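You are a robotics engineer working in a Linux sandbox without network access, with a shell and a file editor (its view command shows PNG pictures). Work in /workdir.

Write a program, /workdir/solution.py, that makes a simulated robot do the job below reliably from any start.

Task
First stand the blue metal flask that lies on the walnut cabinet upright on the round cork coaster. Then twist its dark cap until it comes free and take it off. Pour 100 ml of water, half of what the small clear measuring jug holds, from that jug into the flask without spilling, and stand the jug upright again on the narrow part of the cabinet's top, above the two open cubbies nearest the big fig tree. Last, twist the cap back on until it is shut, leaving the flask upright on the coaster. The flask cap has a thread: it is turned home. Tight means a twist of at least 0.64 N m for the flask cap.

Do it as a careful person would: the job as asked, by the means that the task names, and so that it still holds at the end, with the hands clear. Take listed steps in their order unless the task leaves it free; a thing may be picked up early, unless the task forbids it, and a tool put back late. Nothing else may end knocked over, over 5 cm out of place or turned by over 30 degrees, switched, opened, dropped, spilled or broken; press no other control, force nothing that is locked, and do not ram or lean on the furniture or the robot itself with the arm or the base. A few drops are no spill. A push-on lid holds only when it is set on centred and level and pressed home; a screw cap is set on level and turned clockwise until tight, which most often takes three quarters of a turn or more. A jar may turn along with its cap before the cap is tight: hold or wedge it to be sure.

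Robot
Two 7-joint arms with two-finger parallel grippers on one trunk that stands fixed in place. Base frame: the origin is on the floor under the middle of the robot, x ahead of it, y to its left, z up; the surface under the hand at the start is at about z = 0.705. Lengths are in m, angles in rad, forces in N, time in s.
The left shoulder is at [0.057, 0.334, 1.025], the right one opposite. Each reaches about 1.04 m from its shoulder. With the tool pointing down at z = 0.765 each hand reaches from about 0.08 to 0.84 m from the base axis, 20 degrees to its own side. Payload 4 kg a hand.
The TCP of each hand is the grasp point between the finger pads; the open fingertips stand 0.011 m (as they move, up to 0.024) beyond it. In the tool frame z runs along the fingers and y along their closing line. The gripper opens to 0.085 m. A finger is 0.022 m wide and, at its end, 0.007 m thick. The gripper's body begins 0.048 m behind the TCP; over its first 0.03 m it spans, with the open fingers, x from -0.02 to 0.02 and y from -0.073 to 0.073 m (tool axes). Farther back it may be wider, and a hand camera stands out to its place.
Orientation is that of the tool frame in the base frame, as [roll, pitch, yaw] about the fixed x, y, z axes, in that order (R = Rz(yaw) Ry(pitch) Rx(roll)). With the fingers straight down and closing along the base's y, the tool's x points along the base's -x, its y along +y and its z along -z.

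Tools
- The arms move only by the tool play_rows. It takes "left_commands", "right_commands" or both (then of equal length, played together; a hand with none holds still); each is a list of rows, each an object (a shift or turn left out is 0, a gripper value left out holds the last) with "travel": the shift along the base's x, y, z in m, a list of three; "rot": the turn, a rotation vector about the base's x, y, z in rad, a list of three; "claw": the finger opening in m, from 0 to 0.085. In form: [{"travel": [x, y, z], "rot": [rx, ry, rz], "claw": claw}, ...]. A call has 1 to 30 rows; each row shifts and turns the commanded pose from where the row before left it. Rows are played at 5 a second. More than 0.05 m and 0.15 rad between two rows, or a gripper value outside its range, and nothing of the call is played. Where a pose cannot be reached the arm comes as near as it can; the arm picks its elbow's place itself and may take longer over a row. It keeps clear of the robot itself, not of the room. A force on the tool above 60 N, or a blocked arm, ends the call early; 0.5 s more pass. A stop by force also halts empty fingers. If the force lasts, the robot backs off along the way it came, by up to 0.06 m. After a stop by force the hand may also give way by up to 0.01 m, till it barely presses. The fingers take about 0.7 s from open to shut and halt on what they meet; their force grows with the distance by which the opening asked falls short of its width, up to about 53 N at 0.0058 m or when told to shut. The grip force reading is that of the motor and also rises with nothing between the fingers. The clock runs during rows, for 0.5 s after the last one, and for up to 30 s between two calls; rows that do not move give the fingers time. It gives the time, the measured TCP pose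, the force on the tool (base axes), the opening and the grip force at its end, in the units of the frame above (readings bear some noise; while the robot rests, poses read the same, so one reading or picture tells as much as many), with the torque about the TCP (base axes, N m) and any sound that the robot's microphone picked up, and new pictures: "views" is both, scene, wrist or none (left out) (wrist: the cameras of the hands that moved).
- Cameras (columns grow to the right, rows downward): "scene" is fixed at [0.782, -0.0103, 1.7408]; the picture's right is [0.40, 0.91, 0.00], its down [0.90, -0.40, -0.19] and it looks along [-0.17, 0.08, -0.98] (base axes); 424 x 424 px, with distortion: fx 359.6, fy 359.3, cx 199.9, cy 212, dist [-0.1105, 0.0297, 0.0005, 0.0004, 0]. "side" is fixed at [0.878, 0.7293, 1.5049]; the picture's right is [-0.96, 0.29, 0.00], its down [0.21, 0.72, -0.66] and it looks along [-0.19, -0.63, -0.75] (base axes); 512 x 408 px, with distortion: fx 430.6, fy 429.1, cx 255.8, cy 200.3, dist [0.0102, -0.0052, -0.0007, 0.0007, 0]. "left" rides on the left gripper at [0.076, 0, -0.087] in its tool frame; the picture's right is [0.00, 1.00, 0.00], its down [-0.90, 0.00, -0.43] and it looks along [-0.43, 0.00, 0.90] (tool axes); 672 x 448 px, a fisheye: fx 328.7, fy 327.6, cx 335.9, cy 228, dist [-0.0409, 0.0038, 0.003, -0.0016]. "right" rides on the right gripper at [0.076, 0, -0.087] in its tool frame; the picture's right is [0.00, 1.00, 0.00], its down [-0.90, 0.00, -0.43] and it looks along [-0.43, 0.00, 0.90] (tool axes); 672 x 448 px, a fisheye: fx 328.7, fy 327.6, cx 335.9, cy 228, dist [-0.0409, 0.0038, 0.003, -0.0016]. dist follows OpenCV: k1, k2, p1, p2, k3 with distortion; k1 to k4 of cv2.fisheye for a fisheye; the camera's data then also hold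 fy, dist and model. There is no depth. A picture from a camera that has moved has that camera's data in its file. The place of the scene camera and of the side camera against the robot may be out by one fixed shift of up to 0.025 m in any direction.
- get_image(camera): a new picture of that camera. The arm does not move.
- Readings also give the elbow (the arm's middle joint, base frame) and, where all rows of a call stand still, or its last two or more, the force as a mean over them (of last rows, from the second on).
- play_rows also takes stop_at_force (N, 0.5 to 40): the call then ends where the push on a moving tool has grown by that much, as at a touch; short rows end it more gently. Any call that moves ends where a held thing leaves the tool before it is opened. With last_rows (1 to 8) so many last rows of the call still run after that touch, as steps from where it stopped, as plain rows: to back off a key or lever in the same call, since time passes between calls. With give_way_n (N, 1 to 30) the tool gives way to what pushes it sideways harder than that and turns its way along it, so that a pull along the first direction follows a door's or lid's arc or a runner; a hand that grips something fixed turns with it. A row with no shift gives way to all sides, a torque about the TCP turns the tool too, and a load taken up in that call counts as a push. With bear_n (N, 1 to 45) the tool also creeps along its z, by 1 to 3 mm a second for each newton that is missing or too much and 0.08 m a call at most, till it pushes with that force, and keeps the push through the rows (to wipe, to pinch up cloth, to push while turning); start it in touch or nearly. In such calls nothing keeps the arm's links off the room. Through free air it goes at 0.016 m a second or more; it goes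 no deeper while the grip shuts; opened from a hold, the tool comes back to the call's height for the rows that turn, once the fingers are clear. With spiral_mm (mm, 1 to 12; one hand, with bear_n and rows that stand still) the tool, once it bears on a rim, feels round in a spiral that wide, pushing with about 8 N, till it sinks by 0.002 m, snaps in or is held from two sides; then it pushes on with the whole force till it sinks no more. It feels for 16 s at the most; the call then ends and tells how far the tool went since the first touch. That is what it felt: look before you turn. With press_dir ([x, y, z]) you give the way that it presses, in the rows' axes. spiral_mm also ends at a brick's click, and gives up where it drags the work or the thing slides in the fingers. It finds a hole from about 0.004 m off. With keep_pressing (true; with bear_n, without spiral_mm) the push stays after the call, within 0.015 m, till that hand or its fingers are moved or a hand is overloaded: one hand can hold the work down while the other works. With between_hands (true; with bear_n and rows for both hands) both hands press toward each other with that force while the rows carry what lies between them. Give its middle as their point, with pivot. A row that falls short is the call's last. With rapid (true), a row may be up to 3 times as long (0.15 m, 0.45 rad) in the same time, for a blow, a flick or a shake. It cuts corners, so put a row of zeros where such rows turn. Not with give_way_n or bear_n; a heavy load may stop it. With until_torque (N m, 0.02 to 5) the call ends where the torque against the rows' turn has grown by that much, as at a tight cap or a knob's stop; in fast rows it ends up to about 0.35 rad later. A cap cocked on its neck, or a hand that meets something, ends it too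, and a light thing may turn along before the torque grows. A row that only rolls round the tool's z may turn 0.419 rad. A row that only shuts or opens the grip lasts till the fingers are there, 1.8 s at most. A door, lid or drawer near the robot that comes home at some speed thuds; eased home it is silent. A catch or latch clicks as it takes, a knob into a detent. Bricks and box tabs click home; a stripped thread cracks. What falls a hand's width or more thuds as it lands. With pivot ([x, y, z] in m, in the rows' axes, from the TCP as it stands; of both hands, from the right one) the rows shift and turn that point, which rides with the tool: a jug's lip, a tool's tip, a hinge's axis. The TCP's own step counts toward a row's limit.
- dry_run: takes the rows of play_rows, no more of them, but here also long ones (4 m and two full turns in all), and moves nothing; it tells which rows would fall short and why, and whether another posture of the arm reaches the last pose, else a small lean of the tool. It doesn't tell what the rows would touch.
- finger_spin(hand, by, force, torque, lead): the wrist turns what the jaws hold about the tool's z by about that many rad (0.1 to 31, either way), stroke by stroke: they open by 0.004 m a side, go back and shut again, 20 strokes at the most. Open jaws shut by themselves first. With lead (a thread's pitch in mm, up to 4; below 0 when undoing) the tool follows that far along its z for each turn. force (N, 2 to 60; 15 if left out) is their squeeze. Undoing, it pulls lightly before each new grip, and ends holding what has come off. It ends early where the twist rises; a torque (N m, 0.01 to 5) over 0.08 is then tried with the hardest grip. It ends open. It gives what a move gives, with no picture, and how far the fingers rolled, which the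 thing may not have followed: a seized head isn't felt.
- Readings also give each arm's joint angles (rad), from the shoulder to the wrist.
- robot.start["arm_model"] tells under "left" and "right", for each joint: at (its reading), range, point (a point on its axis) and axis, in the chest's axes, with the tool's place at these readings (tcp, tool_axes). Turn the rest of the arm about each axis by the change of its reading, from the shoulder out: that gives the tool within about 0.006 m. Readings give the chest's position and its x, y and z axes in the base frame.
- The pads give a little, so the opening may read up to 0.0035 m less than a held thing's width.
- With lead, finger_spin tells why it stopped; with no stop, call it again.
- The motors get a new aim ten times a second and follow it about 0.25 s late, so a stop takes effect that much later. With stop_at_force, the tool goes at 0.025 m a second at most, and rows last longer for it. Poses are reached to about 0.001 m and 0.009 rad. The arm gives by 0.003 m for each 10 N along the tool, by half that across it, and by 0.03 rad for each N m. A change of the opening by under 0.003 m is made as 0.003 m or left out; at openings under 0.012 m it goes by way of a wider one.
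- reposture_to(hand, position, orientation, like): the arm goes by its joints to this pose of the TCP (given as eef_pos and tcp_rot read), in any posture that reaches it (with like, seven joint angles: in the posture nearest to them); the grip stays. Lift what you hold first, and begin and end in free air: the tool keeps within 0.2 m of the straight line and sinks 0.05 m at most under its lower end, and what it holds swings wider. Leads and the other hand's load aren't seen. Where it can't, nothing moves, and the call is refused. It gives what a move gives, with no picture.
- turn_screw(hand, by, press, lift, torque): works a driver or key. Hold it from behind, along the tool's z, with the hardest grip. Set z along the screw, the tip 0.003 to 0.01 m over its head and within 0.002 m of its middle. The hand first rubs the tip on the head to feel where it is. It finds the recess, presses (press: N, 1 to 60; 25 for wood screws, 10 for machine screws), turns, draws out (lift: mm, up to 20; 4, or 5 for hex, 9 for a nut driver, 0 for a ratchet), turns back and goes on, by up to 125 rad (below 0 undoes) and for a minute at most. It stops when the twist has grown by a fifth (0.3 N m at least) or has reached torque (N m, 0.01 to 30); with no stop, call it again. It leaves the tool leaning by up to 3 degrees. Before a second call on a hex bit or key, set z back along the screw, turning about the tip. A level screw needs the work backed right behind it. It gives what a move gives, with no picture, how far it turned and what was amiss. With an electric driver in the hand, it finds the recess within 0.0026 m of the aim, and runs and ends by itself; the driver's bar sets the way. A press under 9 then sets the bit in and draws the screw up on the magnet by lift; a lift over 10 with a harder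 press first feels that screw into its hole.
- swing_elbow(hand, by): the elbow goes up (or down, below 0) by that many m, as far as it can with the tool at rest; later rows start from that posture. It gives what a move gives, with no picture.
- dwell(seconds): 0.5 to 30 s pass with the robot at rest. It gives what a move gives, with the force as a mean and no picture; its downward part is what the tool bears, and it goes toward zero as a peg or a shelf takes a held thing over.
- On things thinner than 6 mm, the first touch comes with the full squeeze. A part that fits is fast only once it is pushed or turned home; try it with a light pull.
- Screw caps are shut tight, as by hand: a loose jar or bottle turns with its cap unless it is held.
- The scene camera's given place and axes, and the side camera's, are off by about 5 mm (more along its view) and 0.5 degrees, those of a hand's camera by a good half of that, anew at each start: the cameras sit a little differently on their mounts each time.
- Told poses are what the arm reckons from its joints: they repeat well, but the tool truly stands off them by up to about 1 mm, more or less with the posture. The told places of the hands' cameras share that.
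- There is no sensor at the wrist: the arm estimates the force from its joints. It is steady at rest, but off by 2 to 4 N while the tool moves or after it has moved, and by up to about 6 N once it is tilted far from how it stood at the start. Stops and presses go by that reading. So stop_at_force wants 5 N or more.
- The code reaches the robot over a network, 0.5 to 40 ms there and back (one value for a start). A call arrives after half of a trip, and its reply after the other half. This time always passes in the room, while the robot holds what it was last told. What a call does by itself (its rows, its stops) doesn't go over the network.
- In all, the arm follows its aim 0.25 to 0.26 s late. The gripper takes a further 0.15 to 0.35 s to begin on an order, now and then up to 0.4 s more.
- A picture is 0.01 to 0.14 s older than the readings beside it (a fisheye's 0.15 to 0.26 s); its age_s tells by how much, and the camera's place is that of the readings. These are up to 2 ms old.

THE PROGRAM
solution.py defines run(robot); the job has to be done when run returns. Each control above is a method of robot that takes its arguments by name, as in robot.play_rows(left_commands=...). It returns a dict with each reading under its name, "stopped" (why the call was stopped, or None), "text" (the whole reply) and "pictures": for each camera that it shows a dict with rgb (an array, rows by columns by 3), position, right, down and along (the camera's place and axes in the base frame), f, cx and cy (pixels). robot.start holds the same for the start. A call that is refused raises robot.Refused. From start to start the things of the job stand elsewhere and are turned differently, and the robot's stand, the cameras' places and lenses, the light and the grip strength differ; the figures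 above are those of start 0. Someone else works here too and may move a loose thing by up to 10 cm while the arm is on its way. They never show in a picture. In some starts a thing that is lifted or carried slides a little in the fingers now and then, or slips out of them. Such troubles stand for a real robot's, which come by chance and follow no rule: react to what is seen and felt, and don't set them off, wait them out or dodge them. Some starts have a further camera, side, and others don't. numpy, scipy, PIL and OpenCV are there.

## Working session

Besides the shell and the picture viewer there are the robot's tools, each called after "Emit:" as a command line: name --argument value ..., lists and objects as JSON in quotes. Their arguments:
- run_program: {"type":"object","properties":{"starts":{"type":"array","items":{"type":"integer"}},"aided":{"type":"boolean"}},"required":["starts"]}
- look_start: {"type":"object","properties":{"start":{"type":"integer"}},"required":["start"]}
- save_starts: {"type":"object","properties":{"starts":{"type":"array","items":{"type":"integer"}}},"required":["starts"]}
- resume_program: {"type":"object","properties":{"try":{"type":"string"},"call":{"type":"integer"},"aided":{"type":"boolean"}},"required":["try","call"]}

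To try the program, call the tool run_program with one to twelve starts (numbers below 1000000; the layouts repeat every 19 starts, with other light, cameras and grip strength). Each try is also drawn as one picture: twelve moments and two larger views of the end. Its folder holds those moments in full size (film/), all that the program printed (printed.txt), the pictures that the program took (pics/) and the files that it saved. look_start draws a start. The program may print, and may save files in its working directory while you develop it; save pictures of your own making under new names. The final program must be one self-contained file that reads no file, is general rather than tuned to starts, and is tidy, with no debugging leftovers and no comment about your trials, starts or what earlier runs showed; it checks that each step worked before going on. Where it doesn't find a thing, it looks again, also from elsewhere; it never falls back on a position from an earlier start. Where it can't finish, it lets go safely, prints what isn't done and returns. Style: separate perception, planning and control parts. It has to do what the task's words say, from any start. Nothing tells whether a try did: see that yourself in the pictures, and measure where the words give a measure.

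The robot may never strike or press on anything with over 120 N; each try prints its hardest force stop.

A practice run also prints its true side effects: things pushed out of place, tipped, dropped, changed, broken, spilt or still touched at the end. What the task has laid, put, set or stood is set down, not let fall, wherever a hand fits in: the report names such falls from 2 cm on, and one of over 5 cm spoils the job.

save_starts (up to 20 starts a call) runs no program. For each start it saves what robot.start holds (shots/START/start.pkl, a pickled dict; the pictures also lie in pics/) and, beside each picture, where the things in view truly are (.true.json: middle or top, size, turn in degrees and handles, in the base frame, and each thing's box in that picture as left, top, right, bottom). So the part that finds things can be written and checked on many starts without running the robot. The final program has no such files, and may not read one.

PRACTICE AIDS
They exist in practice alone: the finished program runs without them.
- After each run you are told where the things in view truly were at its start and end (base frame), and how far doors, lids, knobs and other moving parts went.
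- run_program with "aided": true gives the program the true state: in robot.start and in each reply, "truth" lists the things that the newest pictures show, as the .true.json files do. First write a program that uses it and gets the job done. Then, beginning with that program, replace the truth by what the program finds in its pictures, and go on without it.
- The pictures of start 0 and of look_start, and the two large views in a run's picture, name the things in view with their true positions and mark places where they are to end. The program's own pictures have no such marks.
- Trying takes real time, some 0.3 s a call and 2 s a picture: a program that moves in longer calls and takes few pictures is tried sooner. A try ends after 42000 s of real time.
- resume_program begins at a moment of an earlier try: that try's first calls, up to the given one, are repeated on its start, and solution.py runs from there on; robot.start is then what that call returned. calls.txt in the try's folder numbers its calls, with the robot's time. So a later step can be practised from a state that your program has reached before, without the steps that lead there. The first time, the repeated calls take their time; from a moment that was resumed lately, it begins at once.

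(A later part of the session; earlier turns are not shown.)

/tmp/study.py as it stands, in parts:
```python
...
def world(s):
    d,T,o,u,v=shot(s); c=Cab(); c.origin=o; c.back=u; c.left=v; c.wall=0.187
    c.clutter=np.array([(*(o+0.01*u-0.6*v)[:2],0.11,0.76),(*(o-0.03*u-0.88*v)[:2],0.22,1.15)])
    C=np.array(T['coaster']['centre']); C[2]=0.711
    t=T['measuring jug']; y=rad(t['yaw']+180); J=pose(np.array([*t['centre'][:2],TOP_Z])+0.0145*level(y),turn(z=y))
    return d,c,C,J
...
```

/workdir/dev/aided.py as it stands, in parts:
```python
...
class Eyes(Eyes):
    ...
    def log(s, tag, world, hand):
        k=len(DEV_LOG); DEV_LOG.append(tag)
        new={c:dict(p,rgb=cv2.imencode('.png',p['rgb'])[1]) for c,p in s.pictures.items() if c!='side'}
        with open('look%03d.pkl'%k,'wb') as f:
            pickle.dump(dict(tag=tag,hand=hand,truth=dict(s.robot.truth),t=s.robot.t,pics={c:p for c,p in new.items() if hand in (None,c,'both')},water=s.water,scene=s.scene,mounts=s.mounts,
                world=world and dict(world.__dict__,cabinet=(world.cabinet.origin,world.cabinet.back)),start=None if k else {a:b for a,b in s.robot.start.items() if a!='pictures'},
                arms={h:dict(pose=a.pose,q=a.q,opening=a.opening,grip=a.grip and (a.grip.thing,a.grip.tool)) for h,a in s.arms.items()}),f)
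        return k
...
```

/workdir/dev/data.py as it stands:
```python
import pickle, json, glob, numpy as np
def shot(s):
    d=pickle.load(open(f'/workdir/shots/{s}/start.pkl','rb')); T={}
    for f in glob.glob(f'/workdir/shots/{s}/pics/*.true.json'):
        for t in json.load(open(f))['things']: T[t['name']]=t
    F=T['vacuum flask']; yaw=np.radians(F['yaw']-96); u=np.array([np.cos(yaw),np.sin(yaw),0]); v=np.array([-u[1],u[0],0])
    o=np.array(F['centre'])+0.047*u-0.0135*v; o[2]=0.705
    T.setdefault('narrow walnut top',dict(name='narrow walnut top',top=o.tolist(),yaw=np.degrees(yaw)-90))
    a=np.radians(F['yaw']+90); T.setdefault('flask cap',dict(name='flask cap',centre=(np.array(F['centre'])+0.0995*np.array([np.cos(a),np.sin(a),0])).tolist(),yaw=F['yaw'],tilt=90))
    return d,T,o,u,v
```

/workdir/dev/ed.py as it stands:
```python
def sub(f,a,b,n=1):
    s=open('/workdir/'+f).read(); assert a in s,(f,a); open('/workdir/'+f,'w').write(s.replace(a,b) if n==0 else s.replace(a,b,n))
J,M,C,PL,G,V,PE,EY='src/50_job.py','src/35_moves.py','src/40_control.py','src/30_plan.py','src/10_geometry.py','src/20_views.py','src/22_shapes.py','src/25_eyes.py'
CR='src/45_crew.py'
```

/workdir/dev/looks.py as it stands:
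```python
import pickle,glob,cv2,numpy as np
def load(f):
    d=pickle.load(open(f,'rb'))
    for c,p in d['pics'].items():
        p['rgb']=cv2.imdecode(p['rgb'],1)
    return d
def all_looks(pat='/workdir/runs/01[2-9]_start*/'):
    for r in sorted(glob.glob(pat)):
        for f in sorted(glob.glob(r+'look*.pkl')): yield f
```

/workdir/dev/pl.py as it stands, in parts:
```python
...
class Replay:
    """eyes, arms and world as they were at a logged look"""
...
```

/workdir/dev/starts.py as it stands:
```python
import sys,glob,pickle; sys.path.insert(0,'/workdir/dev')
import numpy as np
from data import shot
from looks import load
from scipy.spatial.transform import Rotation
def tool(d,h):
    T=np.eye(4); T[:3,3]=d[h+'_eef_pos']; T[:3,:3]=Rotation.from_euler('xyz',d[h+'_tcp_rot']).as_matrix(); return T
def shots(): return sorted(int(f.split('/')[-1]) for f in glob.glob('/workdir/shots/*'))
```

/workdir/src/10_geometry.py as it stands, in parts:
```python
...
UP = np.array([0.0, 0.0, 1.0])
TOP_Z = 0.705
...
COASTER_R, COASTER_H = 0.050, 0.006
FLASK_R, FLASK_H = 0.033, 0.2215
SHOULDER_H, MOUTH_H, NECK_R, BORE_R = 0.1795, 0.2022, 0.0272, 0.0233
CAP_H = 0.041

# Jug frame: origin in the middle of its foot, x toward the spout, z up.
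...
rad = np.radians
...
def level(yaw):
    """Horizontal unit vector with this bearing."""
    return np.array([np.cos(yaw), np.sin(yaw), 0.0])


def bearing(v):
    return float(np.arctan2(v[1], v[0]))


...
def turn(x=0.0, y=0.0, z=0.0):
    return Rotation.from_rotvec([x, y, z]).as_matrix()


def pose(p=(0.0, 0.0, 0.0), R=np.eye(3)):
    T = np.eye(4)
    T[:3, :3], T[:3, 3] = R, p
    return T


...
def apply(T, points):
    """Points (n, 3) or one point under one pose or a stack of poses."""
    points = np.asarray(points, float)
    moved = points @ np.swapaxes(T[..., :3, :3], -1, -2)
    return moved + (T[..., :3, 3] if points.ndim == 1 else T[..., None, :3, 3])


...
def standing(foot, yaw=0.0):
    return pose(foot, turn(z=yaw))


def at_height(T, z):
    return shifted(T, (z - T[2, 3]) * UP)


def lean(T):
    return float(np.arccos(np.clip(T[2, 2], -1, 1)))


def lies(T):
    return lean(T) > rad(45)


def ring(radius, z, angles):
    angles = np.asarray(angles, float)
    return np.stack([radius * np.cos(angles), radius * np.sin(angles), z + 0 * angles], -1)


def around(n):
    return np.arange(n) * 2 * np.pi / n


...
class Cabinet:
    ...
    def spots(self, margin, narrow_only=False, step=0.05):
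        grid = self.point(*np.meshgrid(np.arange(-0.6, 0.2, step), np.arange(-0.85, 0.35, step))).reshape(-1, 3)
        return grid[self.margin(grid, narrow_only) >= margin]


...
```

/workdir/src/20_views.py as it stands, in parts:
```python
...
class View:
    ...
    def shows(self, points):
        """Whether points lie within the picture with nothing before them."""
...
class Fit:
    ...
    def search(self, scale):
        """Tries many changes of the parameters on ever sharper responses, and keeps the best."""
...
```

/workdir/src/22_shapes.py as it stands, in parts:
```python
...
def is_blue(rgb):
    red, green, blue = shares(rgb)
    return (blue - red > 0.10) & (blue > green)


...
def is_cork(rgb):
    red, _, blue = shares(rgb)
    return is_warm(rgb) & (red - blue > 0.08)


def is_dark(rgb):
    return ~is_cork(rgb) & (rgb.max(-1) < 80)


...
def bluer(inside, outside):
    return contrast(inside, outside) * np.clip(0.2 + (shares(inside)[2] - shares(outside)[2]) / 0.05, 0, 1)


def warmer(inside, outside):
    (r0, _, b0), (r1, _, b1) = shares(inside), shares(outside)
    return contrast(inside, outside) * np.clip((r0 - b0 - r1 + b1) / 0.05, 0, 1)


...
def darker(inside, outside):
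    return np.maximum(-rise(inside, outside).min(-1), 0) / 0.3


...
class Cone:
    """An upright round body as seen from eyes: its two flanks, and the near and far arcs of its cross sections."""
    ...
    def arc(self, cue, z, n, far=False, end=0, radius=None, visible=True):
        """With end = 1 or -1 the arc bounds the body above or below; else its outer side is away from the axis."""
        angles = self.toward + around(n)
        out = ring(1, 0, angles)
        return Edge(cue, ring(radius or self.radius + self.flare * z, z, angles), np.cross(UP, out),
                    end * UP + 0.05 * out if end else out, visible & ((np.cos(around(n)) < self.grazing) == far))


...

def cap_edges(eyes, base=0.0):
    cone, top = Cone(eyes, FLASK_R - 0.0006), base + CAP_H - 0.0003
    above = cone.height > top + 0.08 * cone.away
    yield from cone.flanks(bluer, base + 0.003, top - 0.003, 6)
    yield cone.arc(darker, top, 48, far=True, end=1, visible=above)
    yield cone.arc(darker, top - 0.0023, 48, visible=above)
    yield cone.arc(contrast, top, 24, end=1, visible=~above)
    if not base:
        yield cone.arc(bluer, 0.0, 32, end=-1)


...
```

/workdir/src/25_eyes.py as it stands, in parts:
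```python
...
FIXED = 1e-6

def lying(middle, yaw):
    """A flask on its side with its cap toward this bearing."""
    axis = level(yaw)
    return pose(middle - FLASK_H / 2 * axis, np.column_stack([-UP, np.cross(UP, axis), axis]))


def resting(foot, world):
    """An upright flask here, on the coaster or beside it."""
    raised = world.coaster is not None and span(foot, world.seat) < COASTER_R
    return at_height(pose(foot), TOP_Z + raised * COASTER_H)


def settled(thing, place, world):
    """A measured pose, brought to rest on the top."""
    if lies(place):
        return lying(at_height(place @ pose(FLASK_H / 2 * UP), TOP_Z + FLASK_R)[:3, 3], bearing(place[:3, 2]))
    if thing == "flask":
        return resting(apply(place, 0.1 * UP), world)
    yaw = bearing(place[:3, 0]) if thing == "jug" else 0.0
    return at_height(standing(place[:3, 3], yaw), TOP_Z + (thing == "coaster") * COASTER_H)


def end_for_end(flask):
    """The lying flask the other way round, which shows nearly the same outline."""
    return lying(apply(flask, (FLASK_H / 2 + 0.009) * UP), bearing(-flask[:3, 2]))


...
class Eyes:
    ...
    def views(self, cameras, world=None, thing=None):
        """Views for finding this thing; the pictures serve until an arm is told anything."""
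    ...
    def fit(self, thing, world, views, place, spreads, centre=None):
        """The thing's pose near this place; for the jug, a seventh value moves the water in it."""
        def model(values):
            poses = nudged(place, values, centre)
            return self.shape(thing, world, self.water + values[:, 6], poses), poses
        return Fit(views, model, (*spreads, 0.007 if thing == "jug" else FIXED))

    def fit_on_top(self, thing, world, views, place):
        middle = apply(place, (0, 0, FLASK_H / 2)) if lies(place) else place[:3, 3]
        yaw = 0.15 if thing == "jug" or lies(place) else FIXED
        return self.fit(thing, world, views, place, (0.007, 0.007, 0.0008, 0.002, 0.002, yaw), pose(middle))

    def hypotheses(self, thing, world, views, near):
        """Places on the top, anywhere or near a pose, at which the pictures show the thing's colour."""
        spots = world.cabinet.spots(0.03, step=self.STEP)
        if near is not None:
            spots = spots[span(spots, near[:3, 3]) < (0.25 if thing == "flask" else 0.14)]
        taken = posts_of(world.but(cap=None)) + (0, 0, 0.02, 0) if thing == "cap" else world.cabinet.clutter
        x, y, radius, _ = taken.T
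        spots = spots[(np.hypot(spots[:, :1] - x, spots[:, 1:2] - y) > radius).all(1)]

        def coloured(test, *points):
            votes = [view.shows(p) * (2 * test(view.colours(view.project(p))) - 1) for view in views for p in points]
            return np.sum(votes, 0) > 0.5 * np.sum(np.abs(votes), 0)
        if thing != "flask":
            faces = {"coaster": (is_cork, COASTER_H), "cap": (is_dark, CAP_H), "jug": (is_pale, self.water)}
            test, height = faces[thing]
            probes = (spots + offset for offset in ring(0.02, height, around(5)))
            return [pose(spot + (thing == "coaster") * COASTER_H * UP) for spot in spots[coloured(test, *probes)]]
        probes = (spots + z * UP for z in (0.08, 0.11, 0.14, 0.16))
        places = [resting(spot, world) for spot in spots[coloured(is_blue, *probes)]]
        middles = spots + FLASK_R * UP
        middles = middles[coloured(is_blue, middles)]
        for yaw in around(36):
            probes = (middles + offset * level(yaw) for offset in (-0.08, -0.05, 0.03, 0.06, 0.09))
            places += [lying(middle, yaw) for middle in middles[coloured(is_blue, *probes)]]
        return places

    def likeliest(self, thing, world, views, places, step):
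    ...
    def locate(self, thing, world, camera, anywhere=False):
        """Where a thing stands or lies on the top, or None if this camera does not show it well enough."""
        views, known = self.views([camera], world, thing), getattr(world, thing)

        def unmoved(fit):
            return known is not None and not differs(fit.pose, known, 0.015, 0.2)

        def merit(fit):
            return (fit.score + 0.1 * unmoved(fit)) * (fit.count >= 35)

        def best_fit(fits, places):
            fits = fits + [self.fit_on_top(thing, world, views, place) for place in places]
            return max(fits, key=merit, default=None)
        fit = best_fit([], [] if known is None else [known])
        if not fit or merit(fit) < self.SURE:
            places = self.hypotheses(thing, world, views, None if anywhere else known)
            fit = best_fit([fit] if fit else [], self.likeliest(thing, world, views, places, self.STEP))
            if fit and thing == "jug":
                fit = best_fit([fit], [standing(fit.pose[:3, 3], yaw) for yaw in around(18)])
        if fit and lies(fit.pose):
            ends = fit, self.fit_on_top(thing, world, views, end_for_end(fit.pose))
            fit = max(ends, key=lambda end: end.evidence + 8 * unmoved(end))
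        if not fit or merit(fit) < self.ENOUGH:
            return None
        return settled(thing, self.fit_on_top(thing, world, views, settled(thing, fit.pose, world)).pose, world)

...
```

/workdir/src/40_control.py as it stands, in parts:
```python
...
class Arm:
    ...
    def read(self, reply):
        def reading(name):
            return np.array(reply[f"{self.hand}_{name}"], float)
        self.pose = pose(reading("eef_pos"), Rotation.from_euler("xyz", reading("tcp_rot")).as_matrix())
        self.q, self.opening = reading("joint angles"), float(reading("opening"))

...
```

View /workdir/v/a.png

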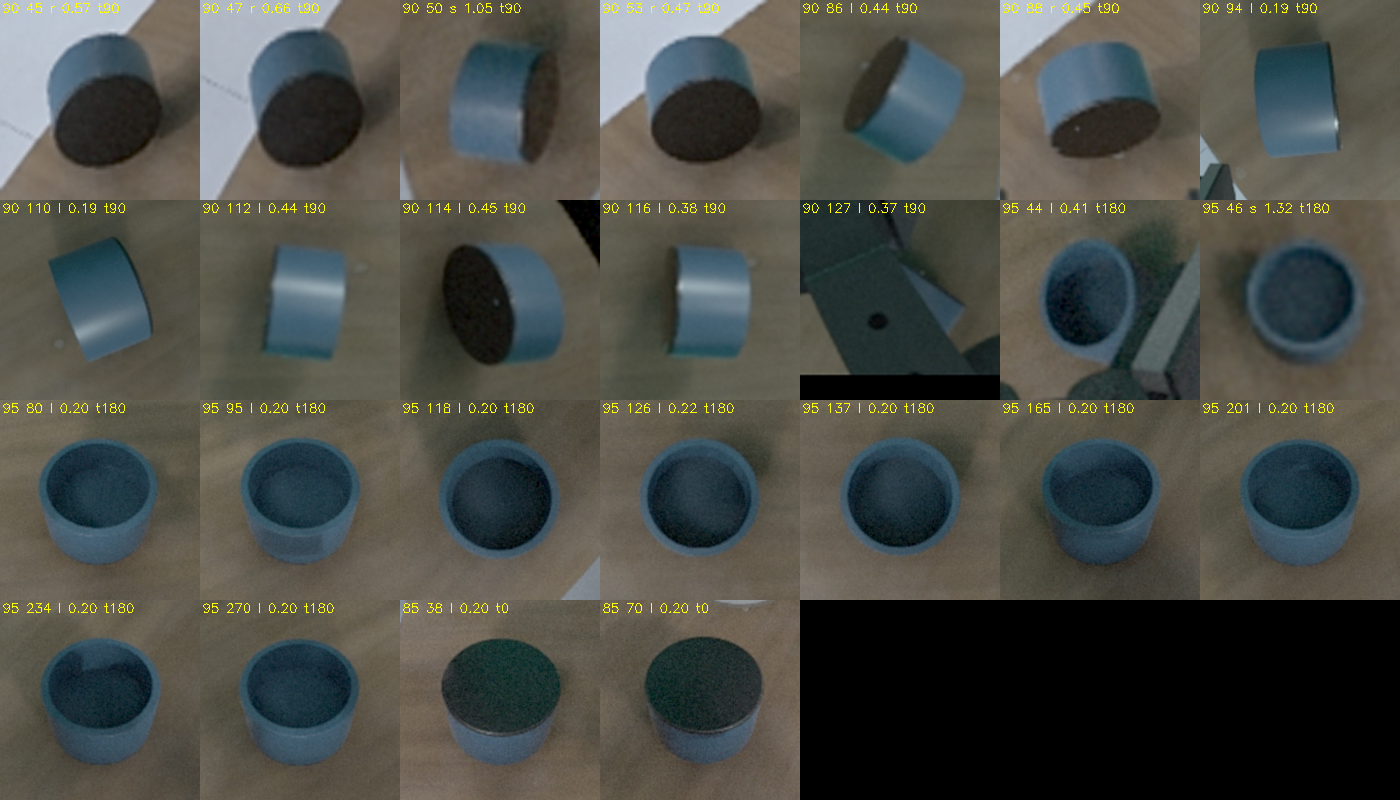

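```bash
cd /workdir && cat > /tmp/e1.py <<'E'
exec(open('/workdir/dev/ed.py').read())
SH=PE
sub(G,'CAP_H = 0.041\n','CAP_H, CAP_BORE_R = 0.041, 0.0285\nLENGTHS = {"flask": FLASK_H, "cap": CAP_H, "jug": 0.0, "coaster": 0.0}\n')
sub(G,'''def lies(T):
    return lean(T) > rad(45)
''','''def stands(T):
    return lean(T) < rad(45)


def lies(T):
    return rad(45) <= lean(T) < rad(135)


def middle_of(thing, place):
    return apply(place, LENGTHS[thing] / 2 * UP)


def turned_over(cap):
    return cap @ pose(CAP_H * UP, turn(x=np.pi))
''')
sub(SH,'''    return ~is_cork(rgb) & (rgb.max(-1) < 80)
''','''    return is_blue(rgb) | ~is_cork(rgb) & (rgb.max(-1) < 80)
''')
sub(SH,'def is_dark(rgb)','def is_blue_or_black(rgb)')
sub(SH,'''def warmer(inside, outside):''','''def blue_inside(inside, outside):
    return bluer(inside, outside) * is_blue(inside)


def blue_outside(inside, outside):
    return darker(inside, outside) * is_blue(outside)


def warmer(inside, outside):''')
sub(SH,'''def cap_edges(eyes, base=0.0):
    cone, top = Cone(eyes, FLASK_R - 0.0006), base + CAP_H - 0.0003
    above = cone.height > top + 0.08 * cone.away
''','''def cap_edges(eyes, base=0.0):
    """Its top is black; its open end is a blue ring."""
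    cone, top = Cone(eyes, FLASK_R - 0.0006), base + CAP_H - 0.0003
    above, below = cone.height > top + 0.08 * cone.away, cone.height < -0.3 * cone.away
''')
sub(SH,'''        yield cone.arc(bluer, 0.0, 32, end=-1)
''','''        yield cone.arc(bluer, 0.0, 32, end=-1, visible=~below)
        yield cone.arc(blue_inside, 0.0, 48, far=True, end=-1, visible=below)
        yield cone.arc(blue_outside, 0.0, 48, radius=CAP_BORE_R, visible=below)
''')
sub(EY,'''def lying(middle, yaw):
    """A flask on its side with its cap toward this bearing."""
    axis = level(yaw)
    return pose(middle - FLASK_H / 2 * axis, np.column_stack([-UP, np.cross(UP, axis), axis]))
''','''def lying(thing, middle, yaw):
    """The flask or its cap lying on the top, with its upper end toward this bearing."""
    axis = level(yaw)
    place = pose(middle - LENGTHS[thing] / 2 * axis, np.column_stack([-UP, np.cross(UP, axis), axis]))
    return at_height(place, TOP_Z + FLASK_R)
''')
sub(EY,'''        return lying(at_height(place @ pose(FLASK_H / 2 * UP), TOP_Z + FLASK_R)[:3, 3], bearing(place[:3, 2]))
    if thing == "flask":
        return resting(apply(place, 0.1 * UP), world)
''','''        return lying(thing, middle_of(thing, place), bearing(place[:3, 2]))
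    if thing == "flask":
        return resting(middle_of(thing, place), world)
    if not stands(place):
        return turned_over(settled(thing, turned_over(place), world))
''')
sub(EY,'''def end_for_end(flask):
    """The lying flask the other way round, which shows nearly the same outline."""
    return lying(apply(flask, (FLASK_H / 2 + 0.009) * UP), bearing(-flask[:3, 2]))
''','''def end_for_end(thing, place):
    """The cap or the lying flask the other way round, which shows nearly the same outline."""
    if thing == "cap":
        return turned_over(place)
    return lying(thing, apply(place, (FLASK_H / 2 + 0.009) * UP), bearing(-place[:3, 2]))
''')
sub(EY,'''        middle = apply(place, (0, 0, FLASK_H / 2)) if lies(place) else place[:3, 3]
        yaw = 0.15 if thing == "jug" or lies(place) else FIXED
        return self.fit(thing, world, views, place, (0.007, 0.007, 0.0008, 0.002, 0.002, yaw), pose(middle))
''','''        middle = middle_of(thing, place) if lies(place) else place[:3, 3]
        yaw = 0.15 if thing == "jug" or lies(place) else FIXED
        return self.fit(thing, world, views, place, (0.007, 0.007, 0.0008, 0.002, 0.002, yaw), pose(middle))
''')
sub(EY,'''        if thing != "flask":
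            faces = {"coaster": (is_cork, COASTER_H), "cap": (is_dark, CAP_H), "jug": (is_pale, self.water)}
            test, height = faces[thing]
            probes = (spots + offset for offset in ring(0.02, height, around(5)))
            return [pose(spot + (thing == "coaster") * COASTER_H * UP) for spot in spots[coloured(test, *probes)]]
        probes = (spots + z * UP for z in (0.08, 0.11, 0.14, 0.16))
        places = [resting(spot, world) for spot in spots[coloured(is_blue, *probes)]]
        middles = spots + FLASK_R * UP
        middles = middles[coloured(is_blue, middles)]
        for yaw in around(36):
            probes = (middles + offset * level(yaw) for offset in (-0.08, -0.05, 0.03, 0.06, 0.09))
            places += [lying(middle, yaw) for middle in middles[coloured(is_blue, *probes)]]
        return places
''','''
        def faced(test, height):
            return spots[coloured(test, *(spots + offset for offset in ring(0.02, height, around(5))))]
        if thing == "coaster":
            return [pose(spot + COASTER_H * UP) for spot in faced(is_cork, COASTER_H)]
        if thing == "jug":
            return [pose(spot) for spot in faced(is_pale, self.water)]
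        if thing == "cap":
            places = [end for spot in faced(is_blue_or_black, CAP_H) for end in (pose(spot), turned_over(pose(spot)))]
            return places + [lying(thing, spot, yaw) for spot in faced(is_blue_or_black, FLASK_R) for yaw in around(14)]
        probes = (spots + z * UP for z in (0.08, 0.11, 0.14, 0.16))
        places = [resting(spot, world) for spot in spots[coloured(is_blue, *probes)]]
        middles = spots + FLASK_R * UP
        middles = middles[coloured(is_blue, middles)]
        for yaw in around(36):
            probes = (middles + offset * level(yaw) for offset in (-0.08, -0.05, 0.03, 0.06, 0.09))
            places += [lying(thing, middle, yaw) for middle in middles[coloured(is_blue, *probes)]]
        return places
''')
sub(EY,'''        if fit and lies(fit.pose):
            ends = fit, self.fit_on_top(thing, world, views, end_for_end(fit.pose))
''','''        if fit and (thing == "cap" or lies(fit.pose)):
            ends = fit, self.fit_on_top(thing, world, views, end_for_end(thing, fit.pose))
''')
E
python3 /tmp/e1.py
cat > dev/t_cap.py <<'E'
"""locates the cap anew in logged looks: t_cap.py MODE run..; MODE none = no prior, prior = as logged"""
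exec(open('/workdir/dev/pl.py').read())
import re
mode=sys.argv[1]
for run in sys.argv[2:]:
    got=[]
    for l in [l for l in open(run+'/log.txt') if 'locate cap' in l]:
        k=int(re.search(r'look(\d+)',l)[1]); r=Replay(run,k); T=r.T.get('flask cap')
        if not T: continue
        c=np.array(T['centre']); v=r.eyes.views([r.cam],r.world,'cap')[0]
        key=(r.cam,tuple((v.place[:3,3]/0.03).round()),T['tilt'],tuple((c/0.03).round()))
        if key in got: continue
        got.append(key)
        if mode=='none': r.world.cap=None
        fits=[]; f0=r.eyes.fit_on_top
        def spy(*a): fits.append(f0(*a)); return fits[-1]
        r.eyes.fit_on_top=spy; t0=time.time(); P=r.eyes.locate('cap',r.world,r.cam)
        out='NONE' if P is None else 'tilt %d yaw %d err %s sc %.2f n%d'%(np.degrees(lean(P)),np.degrees(bearing(P[:3,2])),np.round(1e3*(middle_of('cap',P)-c)).astype(int),fits[-1].score,fits[-1].count)
        if P is not None: out+=' other %.1f vs %.1f'%(f0('cap',r.world,[v],turned_over(P)).evidence,fits[-1].evidence)
        bad=P is not None and (abs(np.degrees(lean(P))-T['tilt'])>20 or np.linalg.norm(middle_of('cap',P)-c)>0.015)
        print(run[5:],k,r.cam[0],'d%.2f'%np.linalg.norm(c-v.place[:3,3]),'vis' if v.shows(c[None])[0] else 'hid','true t%d y%d |'%(T['tilt'],T['yaw']),out,'%.1fs'%(time.time()-t0),'BAD'*int(bad),flush=True)
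E
export OMP_NUM_THREADS=1; (python3 dev/t_cap.py none runs/024_start90 runs/023_start42 > /tmp/o1 2>&1 & python3 dev/t_cap.py none runs/024_start95 runs/024_start8[2-8] > /tmp/o2 2>&1; wait); cat /tmp/o1 /tmp/o2
```

```text
024_start90 44 l d0.38 hid true t90 y-32 | NONE 9.0s 
024_start90 45 r d0.57 vis true t90 y-32 | tilt 90 yaw -121 err [1 1 0] sc 0.83 n75 other 9.2 vs 48.2 1.1s 
024_start90 46 s d1.05 hid true t90 y-32 | NONE 0.5s 
024_start90 47 r d0.66 vis true t90 y-32 | tilt 90 yaw -121 err [1 0 0] sc 0.83 n75 other 10.8 vs 47.6 1.2s 
024_start90 49 l d0.49 hid true t90 y-32 | NONE 7.2s 
024_start90 51 l d0.42 hid true t90 y-32 | tilt 90 yaw -122 err [2 0 0] sc 0.71 n39 other 1.8 vs 23.0 2.2s 
024_start90 53 r d0.47 vis true t90 y-32 | NONE 0.9s 
024_start90 86 l d0.44 vis true t90 y-32 | tilt 90 yaw -121 err [-1  0  0] sc 0.76 n75 other 19.8 vs 41.8 2.1s 
024_start90 88 r d0.45 vis true t90 y-32 | tilt 90 yaw -120 err [-1  1  0] sc 0.82 n75 other 8.3 vs 46.8 1.1s 
024_start90 92 l d0.49 hid true t90 y-32 | tilt 90 yaw -121 err [0 0 0] sc 0.65 n35 other 0.7 vs 18.6 4.4s 
024_start90 94 l d0.19 vis true t90 y-32 | tilt 90 yaw -122 err [0 0 0] sc 0.62 n38 other 17.8 vs 18.3 0.7s 
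024_start90 110 l d0.19 vis true t90 y-9 | tilt 90 yaw -99 err [1 0 0] sc 0.65 n38 other 19.4 vs 19.9 0.8s 
024_start90 111 s d1.04 vis true t90 y-9 | tilt 90 yaw -96 err [ 0 -1  0] sc 0.70 n75 other 20.7 vs 36.9 0.6s 
024_start90 112 l d0.44 vis true t90 y-9 | tilt 90 yaw 81 err [0 2 0] sc 0.60 n38 other 16.1 vs 17.6 2.3s 
024_start90 114 l d0.45 vis true t90 y-9 | tilt 90 yaw -98 err [ 1 -1  0] sc 0.81 n75 other 7.8 vs 46.6 4.5s 
024_start90 116 l d0.38 vis true t90 y-9 | tilt 90 yaw -98 err [0 0 0] sc 0.67 n75 other 19.1 vs 34.5 2.4s 
024_start90 118 l d0.65 hid true t90 y-9 | NONE 5.5s 
024_start90 127 l d0.37 vis true t90 y-9 | NONE 9.7s 
024_start90 128 r d0.52 vis true t90 y-9 | tilt 90 yaw -98 err [0 2 0] sc 0.80 n75 other 4.6 vs 45.5 1.3s 
024_start90 132 r d0.44 vis true t90 y-9 | tilt 90 yaw -98 err [0 2 0] sc 0.75 n75 other 8.7 vs 41.1 1.0s 
024_start90 134 r d0.61 vis true t90 y-9 | tilt 90 yaw -97 err [0 3 0] sc 0.80 n75 other 9.1 vs 45.1 1.2s 
024_start90 136 l d0.45 hid true t90 y-9 | NONE 6.3s 
024_start90 138 l d0.41 vis true t90 y-9 | tilt 90 yaw -98 err [2 0 0] sc 0.60 n75 other 20.3 vs 28.4 2.0s 
024_start90 140 r d0.44 vis true t90 y-9 | tilt 90 yaw -97 err [0 1 0] sc 0.82 n75 other 7.8 vs 46.9 0.5s 
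024_start90 142 r d0.87 vis true t90 y-9 | tilt 90 yaw -97 err [0 4 0] sc 0.81 n75 other 11.6 vs 46.0 1.2s 
024_start90 144 l d0.70 hid true t90 y-9 | NONE 4.1s 
024_start90 153 l d0.44 vis true t90 y-9 | tilt 90 yaw 80 err [2 1 0] sc 0.60 n38 other 17.0 vs 17.2 3.4s 
024_start90 164 l d0.21 hid true t90 y-9 | tilt 90 yaw -99 err [ 2 -1  0] sc 0.63 n37 other 7.9 vs 18.5 2.7s 
024_start90 165 l d0.47 vis true t90 y-9 | tilt 90 yaw -97 err [0 0 0] sc 0.73 n75 other 20.3 vs 39.2 2.8s 
024_start90 171 l d0.23 vis true t90 y-9 | tilt 90 yaw -99 err [ 2 -1  0] sc 0.72 n75 other 3.5 vs 38.4 0.8s 
024_start90 174 l d0.50 hid true t90 y-9 | NONE 4.8s 
024_start90 188 l d0.40 hid true t90 y-9 | NONE 6.9s 
024_start90 189 r d0.48 vis true t90 y-9 | tilt 90 yaw -97 err [1 1 0] sc 0.72 n68 other 8.4 vs 35.8 1.4s 
024_start90 193 r d0.50 vis true t90 y-9 | tilt 90 yaw -97 err [0 2 0] sc 0.82 n75 other 10.0 vs 47.2 0.6s 
024_start90 197 l d0.46 hid true t90 y-9 | NONE 6.4s 
024_start90 199 l d0.40 vis true t90 y-9 | tilt 90 yaw 78 err [2 0 0] sc 0.58 n38 other 15.7 vs 16.7 4.4s 
024_start90 201 r d0.44 vis true t90 y-9 | NONE 1.0s 
024_start90 205 l d0.65 hid true t90 y-9 | NONE 4.5s 
024_start90 207 l d0.25 vis true t90 y-9 | tilt 90 yaw -98 err [ 2 -1  0] sc 0.70 n75 other 1.8 vs 37.1 3.9s 
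024_start90 208 l d0.49 vis true t90 y-9 | tilt 90 yaw -97 err [ 3 -1  0] sc 0.76 n75 other 11.2 vs 42.2 1.8s 
024_start90 210 r d0.52 vis true t90 y-9 | tilt 90 yaw -97 err [0 0 0] sc 0.81 n75 other 6.6 vs 46.5 0.4s 
024_start90 212 r d0.61 vis true t90 y-9 | tilt 90 yaw -97 err [0 1 0] sc 0.80 n75 other 8.9 vs 45.6 0.4s 
024_start90 244 r d0.50 vis true t90 y-9 | tilt 90 yaw -97 err [1 2 0] sc 0.82 n75 other 9.9 vs 47.2 0.6s 
024_start90 261 r d0.52 vis true t90 y-9 | tilt 90 yaw -97 err [0 1 0] sc 0.82 n75 other 10.5 vs 47.2 0.5s 
024_start90 282 l d0.42 hid true t90 y-9 | NONE 7.7s 
023_start42 56 l d0.42 vis true t0 y-31 | tilt 0 yaw 0 err [ 0 -2  0] sc 0.65 n75 other 7.9 vs 32.5 6.5s 
023_start42 57 l d0.21 vis true t0 y-31 | tilt 0 yaw 0 err [0 0 0] sc 0.68 n73 other -0.1 vs 34.8 1.8s 
023_start42 66 l d0.41 vis true t0 y-32 | tilt 0 yaw 0 err [ 1 -2  0] sc 0.67 n75 other 8.2 vs 34.7 6.4s 
023_start42 67 l d0.21 vis true t0 y-32 | tilt 0 yaw 0 err [0 0 0] sc 0.68 n73 other 0.4 vs 34.4 2.6s 
023_start42 70 l d0.21 vis true t0 y-11 | tilt 0 yaw 0 err [0 0 0] sc 0.72 n73 other -3.9 vs 38.1 2.8s 
023_start42 73 s d0.97 vis true t0 y-11 | tilt 0 yaw 0 err [ 1 -1  0] sc 0.66 n75 other -6.0 vs 33.5 2.8s 
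023_start42 85 l d0.36 hid true t0 y-11 | NONE 6.1s 
023_start42 86 r d0.55 vis true t0 y-11 | tilt 0 yaw 0 err [-2 -2  0] sc 0.81 n75 other 3.3 vs 46.5 0.8s 
023_start42 107 l d0.21 vis true t0 y-11 | tilt 0 yaw 0 err [0 0 0] sc 0.52 n73 other -6.8 vs 20.9 4.8s 
023_start42 116 l d0.39 hid true t0 y-7 | NONE 2.2s 
023_start42 117 r d0.61 vis true t0 y-7 | tilt 0 yaw 0 err [ 0 -1  0] sc 0.64 n75 other 0.0 vs 32.3 1.1s 
023_start42 120 s d0.96 vis true t0 y-7 | tilt 0 yaw 0 err [ 2 -2  0] sc 0.60 n75 other -6.5 vs 28.2 2.9s 
023_start42 126 l d0.21 vis true t0 y-7 | tilt 0 yaw 0 err [1 0 0] sc 0.54 n73 other -6.9 vs 22.8 5.0s 
023_start42 154 l d0.36 vis true t180 y-42 | tilt 180 yaw -90 err [1 0 1] sc 0.66 n51 other 7.9 vs 24.8 2.3s 
023_start42 155 r d0.53 vis true t180 y-42 | NONE 1.1s 
023_start42 156 s d0.97 vis true t180 y-42 | tilt 180 yaw -90 err [4 0 1] sc 0.59 n71 other 15.4 vs 26.1 2.9s 
024_start95 44 l d0.41 vis true t180 y108 | tilt 180 yaw -90 err [-1  1  1] sc 0.52 n40 other 8.9 vs 14.1 2.9s 
024_start95 45 r d0.55 hid true t180 y108 | tilt 90 yaw 22 err [-151 -485   13] sc 0.52 n42 other -0.0 vs 14.7 0.9s BAD
024_start95 46 s d1.32 vis true t180 y108 | tilt 180 yaw -90 err [2 1 1] sc 0.62 n71 other 18.7 vs 29.2 2.6s 
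024_start95 80 l d0.20 vis true t180 y108 | tilt 180 yaw -90 err [0 2 1] sc 0.73 n69 other 23.1 vs 37.1 1.2s 
024_start95 85 l d0.20 vis true t180 y107 | NONE 1.7s 
024_start95 90 l d0.20 vis true t180 y108 | tilt 180 yaw -90 err [0 1 1] sc 0.75 n69 other 25.5 vs 38.2 1.3s 
024_start95 95 l d0.20 vis true t180 y110 | tilt 180 yaw -90 err [0 1 1] sc 0.73 n69 other 27.0 vs 37.0 1.6s 
024_start95 107 l d0.39 hid true t180 y109 | NONE 4.0s 
024_start95 108 r d0.67 hid true t180 y109 | NONE 0.7s 
024_start95 109 s d1.32 vis true t180 y109 | tilt 180 yaw -90 err [2 1 1] sc 0.57 n71 other 10.8 vs 24.7 2.8s 
024_start95 118 l d0.20 vis true t180 y109 | tilt 180 yaw -90 err [0 1 1] sc 0.65 n48 other 2.5 vs 23.5 0.5s 
024_start95 126 l d0.22 vis true t180 y151 | NONE 0.4s 
024_start95 127 l d0.20 vis true t180 y151 | tilt 180 yaw -90 err [0 1 1] sc 0.67 n48 other 14.3 vs 24.4 0.4s 
024_start95 137 l d0.20 vis true t180 y152 | tilt 180 yaw -90 err [0 1 1] sc 0.67 n48 other 14.2 vs 24.6 0.4s 
024_start95 154 l d0.44 hid true t180 y152 | NONE 3.6s 
024_start95 155 r d0.74 hid true t180 y152 | NONE 0.7s 
024_start95 156 s d1.30 vis true t180 y152 | tilt 180 yaw -90 err [2 0 1] sc 0.61 n71 other 17.9 vs 28.0 2.7s 
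024_start95 165 l d0.20 vis true t180 y152 | tilt 180 yaw -90 err [0 0 1] sc 0.70 n69 other 19.6 vs 34.4 1.4s 
024_start95 180 l d0.20 vis true t180 y146 | tilt 180 yaw -90 err [0 1 1] sc 0.69 n69 other 20.7 vs 33.5 0.8s 
024_start95 192 l d0.48 vis true t180 y146 | tilt 180 yaw -90 err [-1  0  1] sc 0.65 n71 other 23.7 vs 31.0 2.5s 
024_start95 195 s d1.30 vis true t180 y146 | tilt 180 yaw -90 err [2 1 1] sc 0.61 n71 other 20.1 vs 28.0 3.0s 
024_start95 201 l d0.20 vis true t180 y146 | tilt 180 yaw -90 err [0 1 1] sc 0.75 n69 other 28.2 vs 38.7 1.6s 
024_start95 223 l d0.46 hid true t180 y127 | NONE 2.4s 
024_start95 224 r d0.79 hid true t180 y127 | NONE 0.7s 
024_start95 225 s d1.29 vis true t180 y127 | tilt 180 yaw -90 err [2 0 1] sc 0.61 n71 other 18.7 vs 28.0 2.6s 
024_start95 234 l d0.20 vis true t180 y127 | NONE 1.3s 
024_start95 261 l d0.49 vis true t180 y127 | tilt 180 yaw -90 err [-1  1  1] sc 0.59 n71 other 8.1 vs 26.8 2.6s 
024_start95 270 l d0.20 vis true t180 y127 | NONE 1.7s 
024_start95 280 l d0.20 vis true t180 y127 | tilt 180 yaw -90 err [0 1 1] sc 0.74 n69 other 25.2 vs 37.6 1.7s 
024_start82 63 r d0.21 vis true t0 y-23 | tilt 0 yaw 0 err [0 0 0] sc 0.74 n73 other 1.2 vs 39.3 3.7s 
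024_start82 67 s d1.17 vis true t0 y-23 | tilt 90 yaw 75 err [ 3 13 13] sc 0.54 n72 other 9.1 vs 22.5 2.2s BAD
024_start82 96 r d0.21 vis true t0 y-23 | tilt 0 yaw 0 err [0 0 0] sc 0.72 n73 other 4.5 vs 37.6 4.1s 
024_start83 38 l d0.19 vis true t0 y47 | tilt 0 yaw 0 err [0 0 0] sc 0.71 n71 other 12.0 vs 36.4 2.5s 
024_start83 42 s d1.06 vis true t0 y47 | tilt 0 yaw 0 err [0 1 0] sc 0.74 n65 other 14.4 vs 36.3 1.6s 
024_start83 72 l d0.19 vis true t0 y47 | tilt 0 yaw 0 err [0 0 0] sc 0.76 n73 other 4.7 vs 41.2 3.6s 
024_start83 77 l d0.19 vis true t0 y47 | tilt 0 yaw 0 err [0 1 0] sc 0.75 n73 other 2.4 vs 40.4 4.9s 
024_start84 38 l d0.21 vis true t0 y-21 | tilt 0 yaw 0 err [0 1 0] sc 0.75 n48 other -14.4 vs 29.0 0.4s 
024_start84 42 s d0.98 vis true t0 y-21 | tilt 0 yaw 0 err [0 0 0] sc 0.75 n73 other 0.1 vs 40.3 1.2s 
024_start84 76 l d0.37 hid true t0 y-21 | NONE 0.7s 
024_start84 77 r d0.50 vis true t0 y-21 | tilt 0 yaw 0 err [0 0 0] sc 0.74 n75 other -2.9 vs 40.0 0.8s 
024_start84 86 l d0.21 vis true t0 y-21 | tilt 0 yaw 0 err [0 1 0] sc 0.76 n48 other -14.4 vs 29.6 0.5s 
024_start85 38 l d0.20 vis true t0 y32 | tilt 0 yaw 0 err [-1  0  0] sc 0.76 n73 other -4.9 vs 40.8 1.0s 
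024_start85 42 s d1.08 hid true t0 y32 | tilt 0 yaw 0 err [ 0 -2  0] sc 0.63 n43 other 0.7 vs 20.2 1.8s 
024_start85 70 l d0.20 vis true t0 y32 | tilt 0 yaw 0 err [-1 -1  0] sc 0.70 n73 other -4.8 vs 35.8 1.7s 
024_start86 44 l d0.37 hid true t0 y-7 | NONE 2.4s 
024_start86 45 r d0.54 vis true t0 y-7 | tilt 0 yaw 0 err [ 1 -1  0] sc 0.56 n75 other -5.7 vs 25.0 0.8s 
024_start86 48 s d1.07 vis true t0 y-7 | tilt 0 yaw 0 err [-1  0  0] sc 0.71 n75 other 0.1 vs 37.8 0.4s 
024_start86 78 l d0.44 vis true t0 y-7 | tilt 0 yaw 0 err [-1 -1  0] sc 0.78 n75 other -0.2 vs 43.4 1.0s 
024_start86 80 l d0.20 vis true t0 y-7 | tilt 0 yaw 0 err [0 0 0] sc 0.71 n73 other -4.9 vs 37.4 1.4s 
024_start88 41 r d0.20 vis true t0 y57 | tilt 0 yaw 0 err [-1 -1  0] sc 0.55 n71 other -9.6 vs 23.7 0.4s 
024_start88 43 s d1.41 hid true t0 y57 | NONE 2.5s 
024_start88 72 r d0.44 vis true t0 y57 | tilt 0 yaw 0 err [0 0 0] sc 0.76 n75 other -7.1 vs 42.0 1.5s 
024_start88 77 r d0.20 vis true t0 y57 | tilt 0 yaw 0 err [-1 -1  0] sc 0.71 n73 other -5.4 vs 36.7 0.4s 
```

```bash
cd /workdir && cat > /tmp/e2.py <<'E'
exec(open('/workdir/dev/ed.py').read())
sub(EY,'''def end_for_end(thing, place):''','''def attitudes(thing, spot):
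    """The ways in which the jug or the cap may rest on this spot."""
    foot = at_height(pose(spot), TOP_Z)
    if thing == "jug":
        return [standing(foot[:3, 3], yaw) for yaw in around(18)]
    return [foot, turned_over(foot), *(lying(thing, spot, yaw) for yaw in around(14))]


def end_for_end(thing, place):''')
sub(EY,'''            places = [end for spot in faced(is_blue_or_black, CAP_H) for end in (pose(spot), turned_over(pose(spot)))]
            return places + [lying(thing, spot, yaw) for spot in faced(is_blue_or_black, FLASK_R) for yaw in around(14)]
''','''            return [place for spot in faced(is_blue_or_black, CAP_H) for place in attitudes(thing, spot)]
''')
sub(EY,'''            if fit and thing == "jug":
                fit = best_fit([fit], [standing(fit.pose[:3, 3], yaw) for yaw in around(18)])
''','''            if fit and thing in ("jug", "cap"):
                fit = best_fit([fit], attitudes(thing, middle_of(thing, fit.pose)))
''')
sub(PE,'''        yield cone.arc(bluer, 0.0, 32, end=-1, visible=~below)
''','''        yield cone.arc(bluer, 0.0, 32, end=-1, visible=~below)
        yield cone.arc(blue_outside, top - 0.0023, 24, end=-1, visible=~above & ~below)
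''')
E
python3 /tmp/e2.py
export OMP_NUM_THREADS=1; (python3 dev/t_cap.py none runs/024_start90 runs/023_start42 > /tmp/o1 2>&1 & python3 dev/t_cap.py none runs/024_start95 runs/024_start8[2-8] > /tmp/o2 2>&1; wait); cat /tmp/o1 /tmp/o2 | grep "BAD\|vis.*NONE\|t90.*n[34].. \| n[345]. "
```

```text
024_start90 51 l d0.42 hid true t90 y-32 | tilt 90 yaw -122 err [2 0 0] sc 0.71 n39 other 1.9 vs 23.0 2.5s 
024_start90 92 l d0.49 hid true t90 y-32 | tilt 90 yaw -121 err [0 0 0] sc 0.65 n35 other 0.7 vs 18.8 5.5s 
024_start90 94 l d0.19 vis true t90 y-32 | tilt 90 yaw -122 err [0 0 0] sc 0.64 n49 other 11.5 vs 23.3 1.2s 
024_start90 110 l d0.19 vis true t90 y-9 | tilt 90 yaw -99 err [1 0 0] sc 0.70 n49 other 11.4 vs 26.7 1.3s 
024_start90 112 l d0.44 vis true t90 y-9 | tilt 90 yaw -99 err [0 0 0] sc 0.61 n49 other 19.3 vs 21.0 3.3s 
024_start90 127 l d0.37 vis true t90 y-9 | NONE 11.0s 
024_start90 153 l d0.44 vis true t90 y-9 | tilt 90 yaw -100 err [2 0 0] sc 0.61 n49 other 17.8 vs 21.5 4.7s 
024_start90 164 l d0.21 hid true t90 y-9 | tilt 90 yaw -99 err [ 2 -1  0] sc 0.63 n37 other 6.8 vs 18.5 3.5s 
024_start90 188 l d0.40 hid true t90 y-9 | tilt 90 yaw -72 err [ -88 -117    0] sc 0.52 n44 other 1.2 vs 14.9 8.5s BAD
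024_start90 199 l d0.40 vis true t90 y-9 | tilt 90 yaw -99 err [ 2 -1  0] sc 0.62 n49 other 19.5 vs 22.1 5.0s 
023_start42 154 l d0.36 vis true t180 y-42 | tilt 180 yaw -90 err [1 0 1] sc 0.66 n51 other 8.2 vs 24.9 2.8s 
023_start42 155 r d0.53 vis true t180 y-42 | NONE 1.5s 
024_start95 44 l d0.41 vis true t180 y108 | tilt 180 yaw -90 err [-1  1  1] sc 0.52 n40 other 8.7 vs 14.1 3.4s 
024_start95 45 r d0.55 hid true t180 y108 | tilt 90 yaw 22 err [-151 -485   13] sc 0.52 n42 other -0.4 vs 14.7 1.4s BAD
024_start95 118 l d0.20 vis true t180 y109 | tilt 180 yaw -90 err [0 1 1] sc 0.65 n48 other 11.9 vs 23.5 1.0s 
024_start95 126 l d0.22 vis true t180 y151 | tilt 180 yaw -90 err [0 1 1] sc 0.67 n48 other 13.4 vs 24.3 0.9s 
024_start95 127 l d0.20 vis true t180 y151 | tilt 180 yaw -90 err [0 1 1] sc 0.67 n48 other 14.3 vs 24.4 0.9s 
024_start95 137 l d0.20 vis true t180 y152 | tilt 180 yaw -90 err [0 1 1] sc 0.67 n48 other 14.2 vs 24.6 0.8s 
024_start82 67 s d1.17 vis true t0 y-23 | tilt 90 yaw 75 err [ 3 13 13] sc 0.54 n72 other 9.1 vs 22.5 2.7s BAD
024_start84 38 l d0.21 vis true t0 y-21 | tilt 0 yaw 0 err [0 1 0] sc 0.75 n48 other -14.4 vs 29.0 0.9s 
024_start84 86 l d0.21 vis true t0 y-21 | tilt 0 yaw 0 err [0 1 0] sc 0.76 n48 other -14.4 vs 29.6 1.0s 
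024_start85 42 s d1.08 hid true t0 y32 | tilt 0 yaw 0 err [ 0 -2  0] sc 0.63 n43 other 0.6 vs 20.2 2.4s 
```

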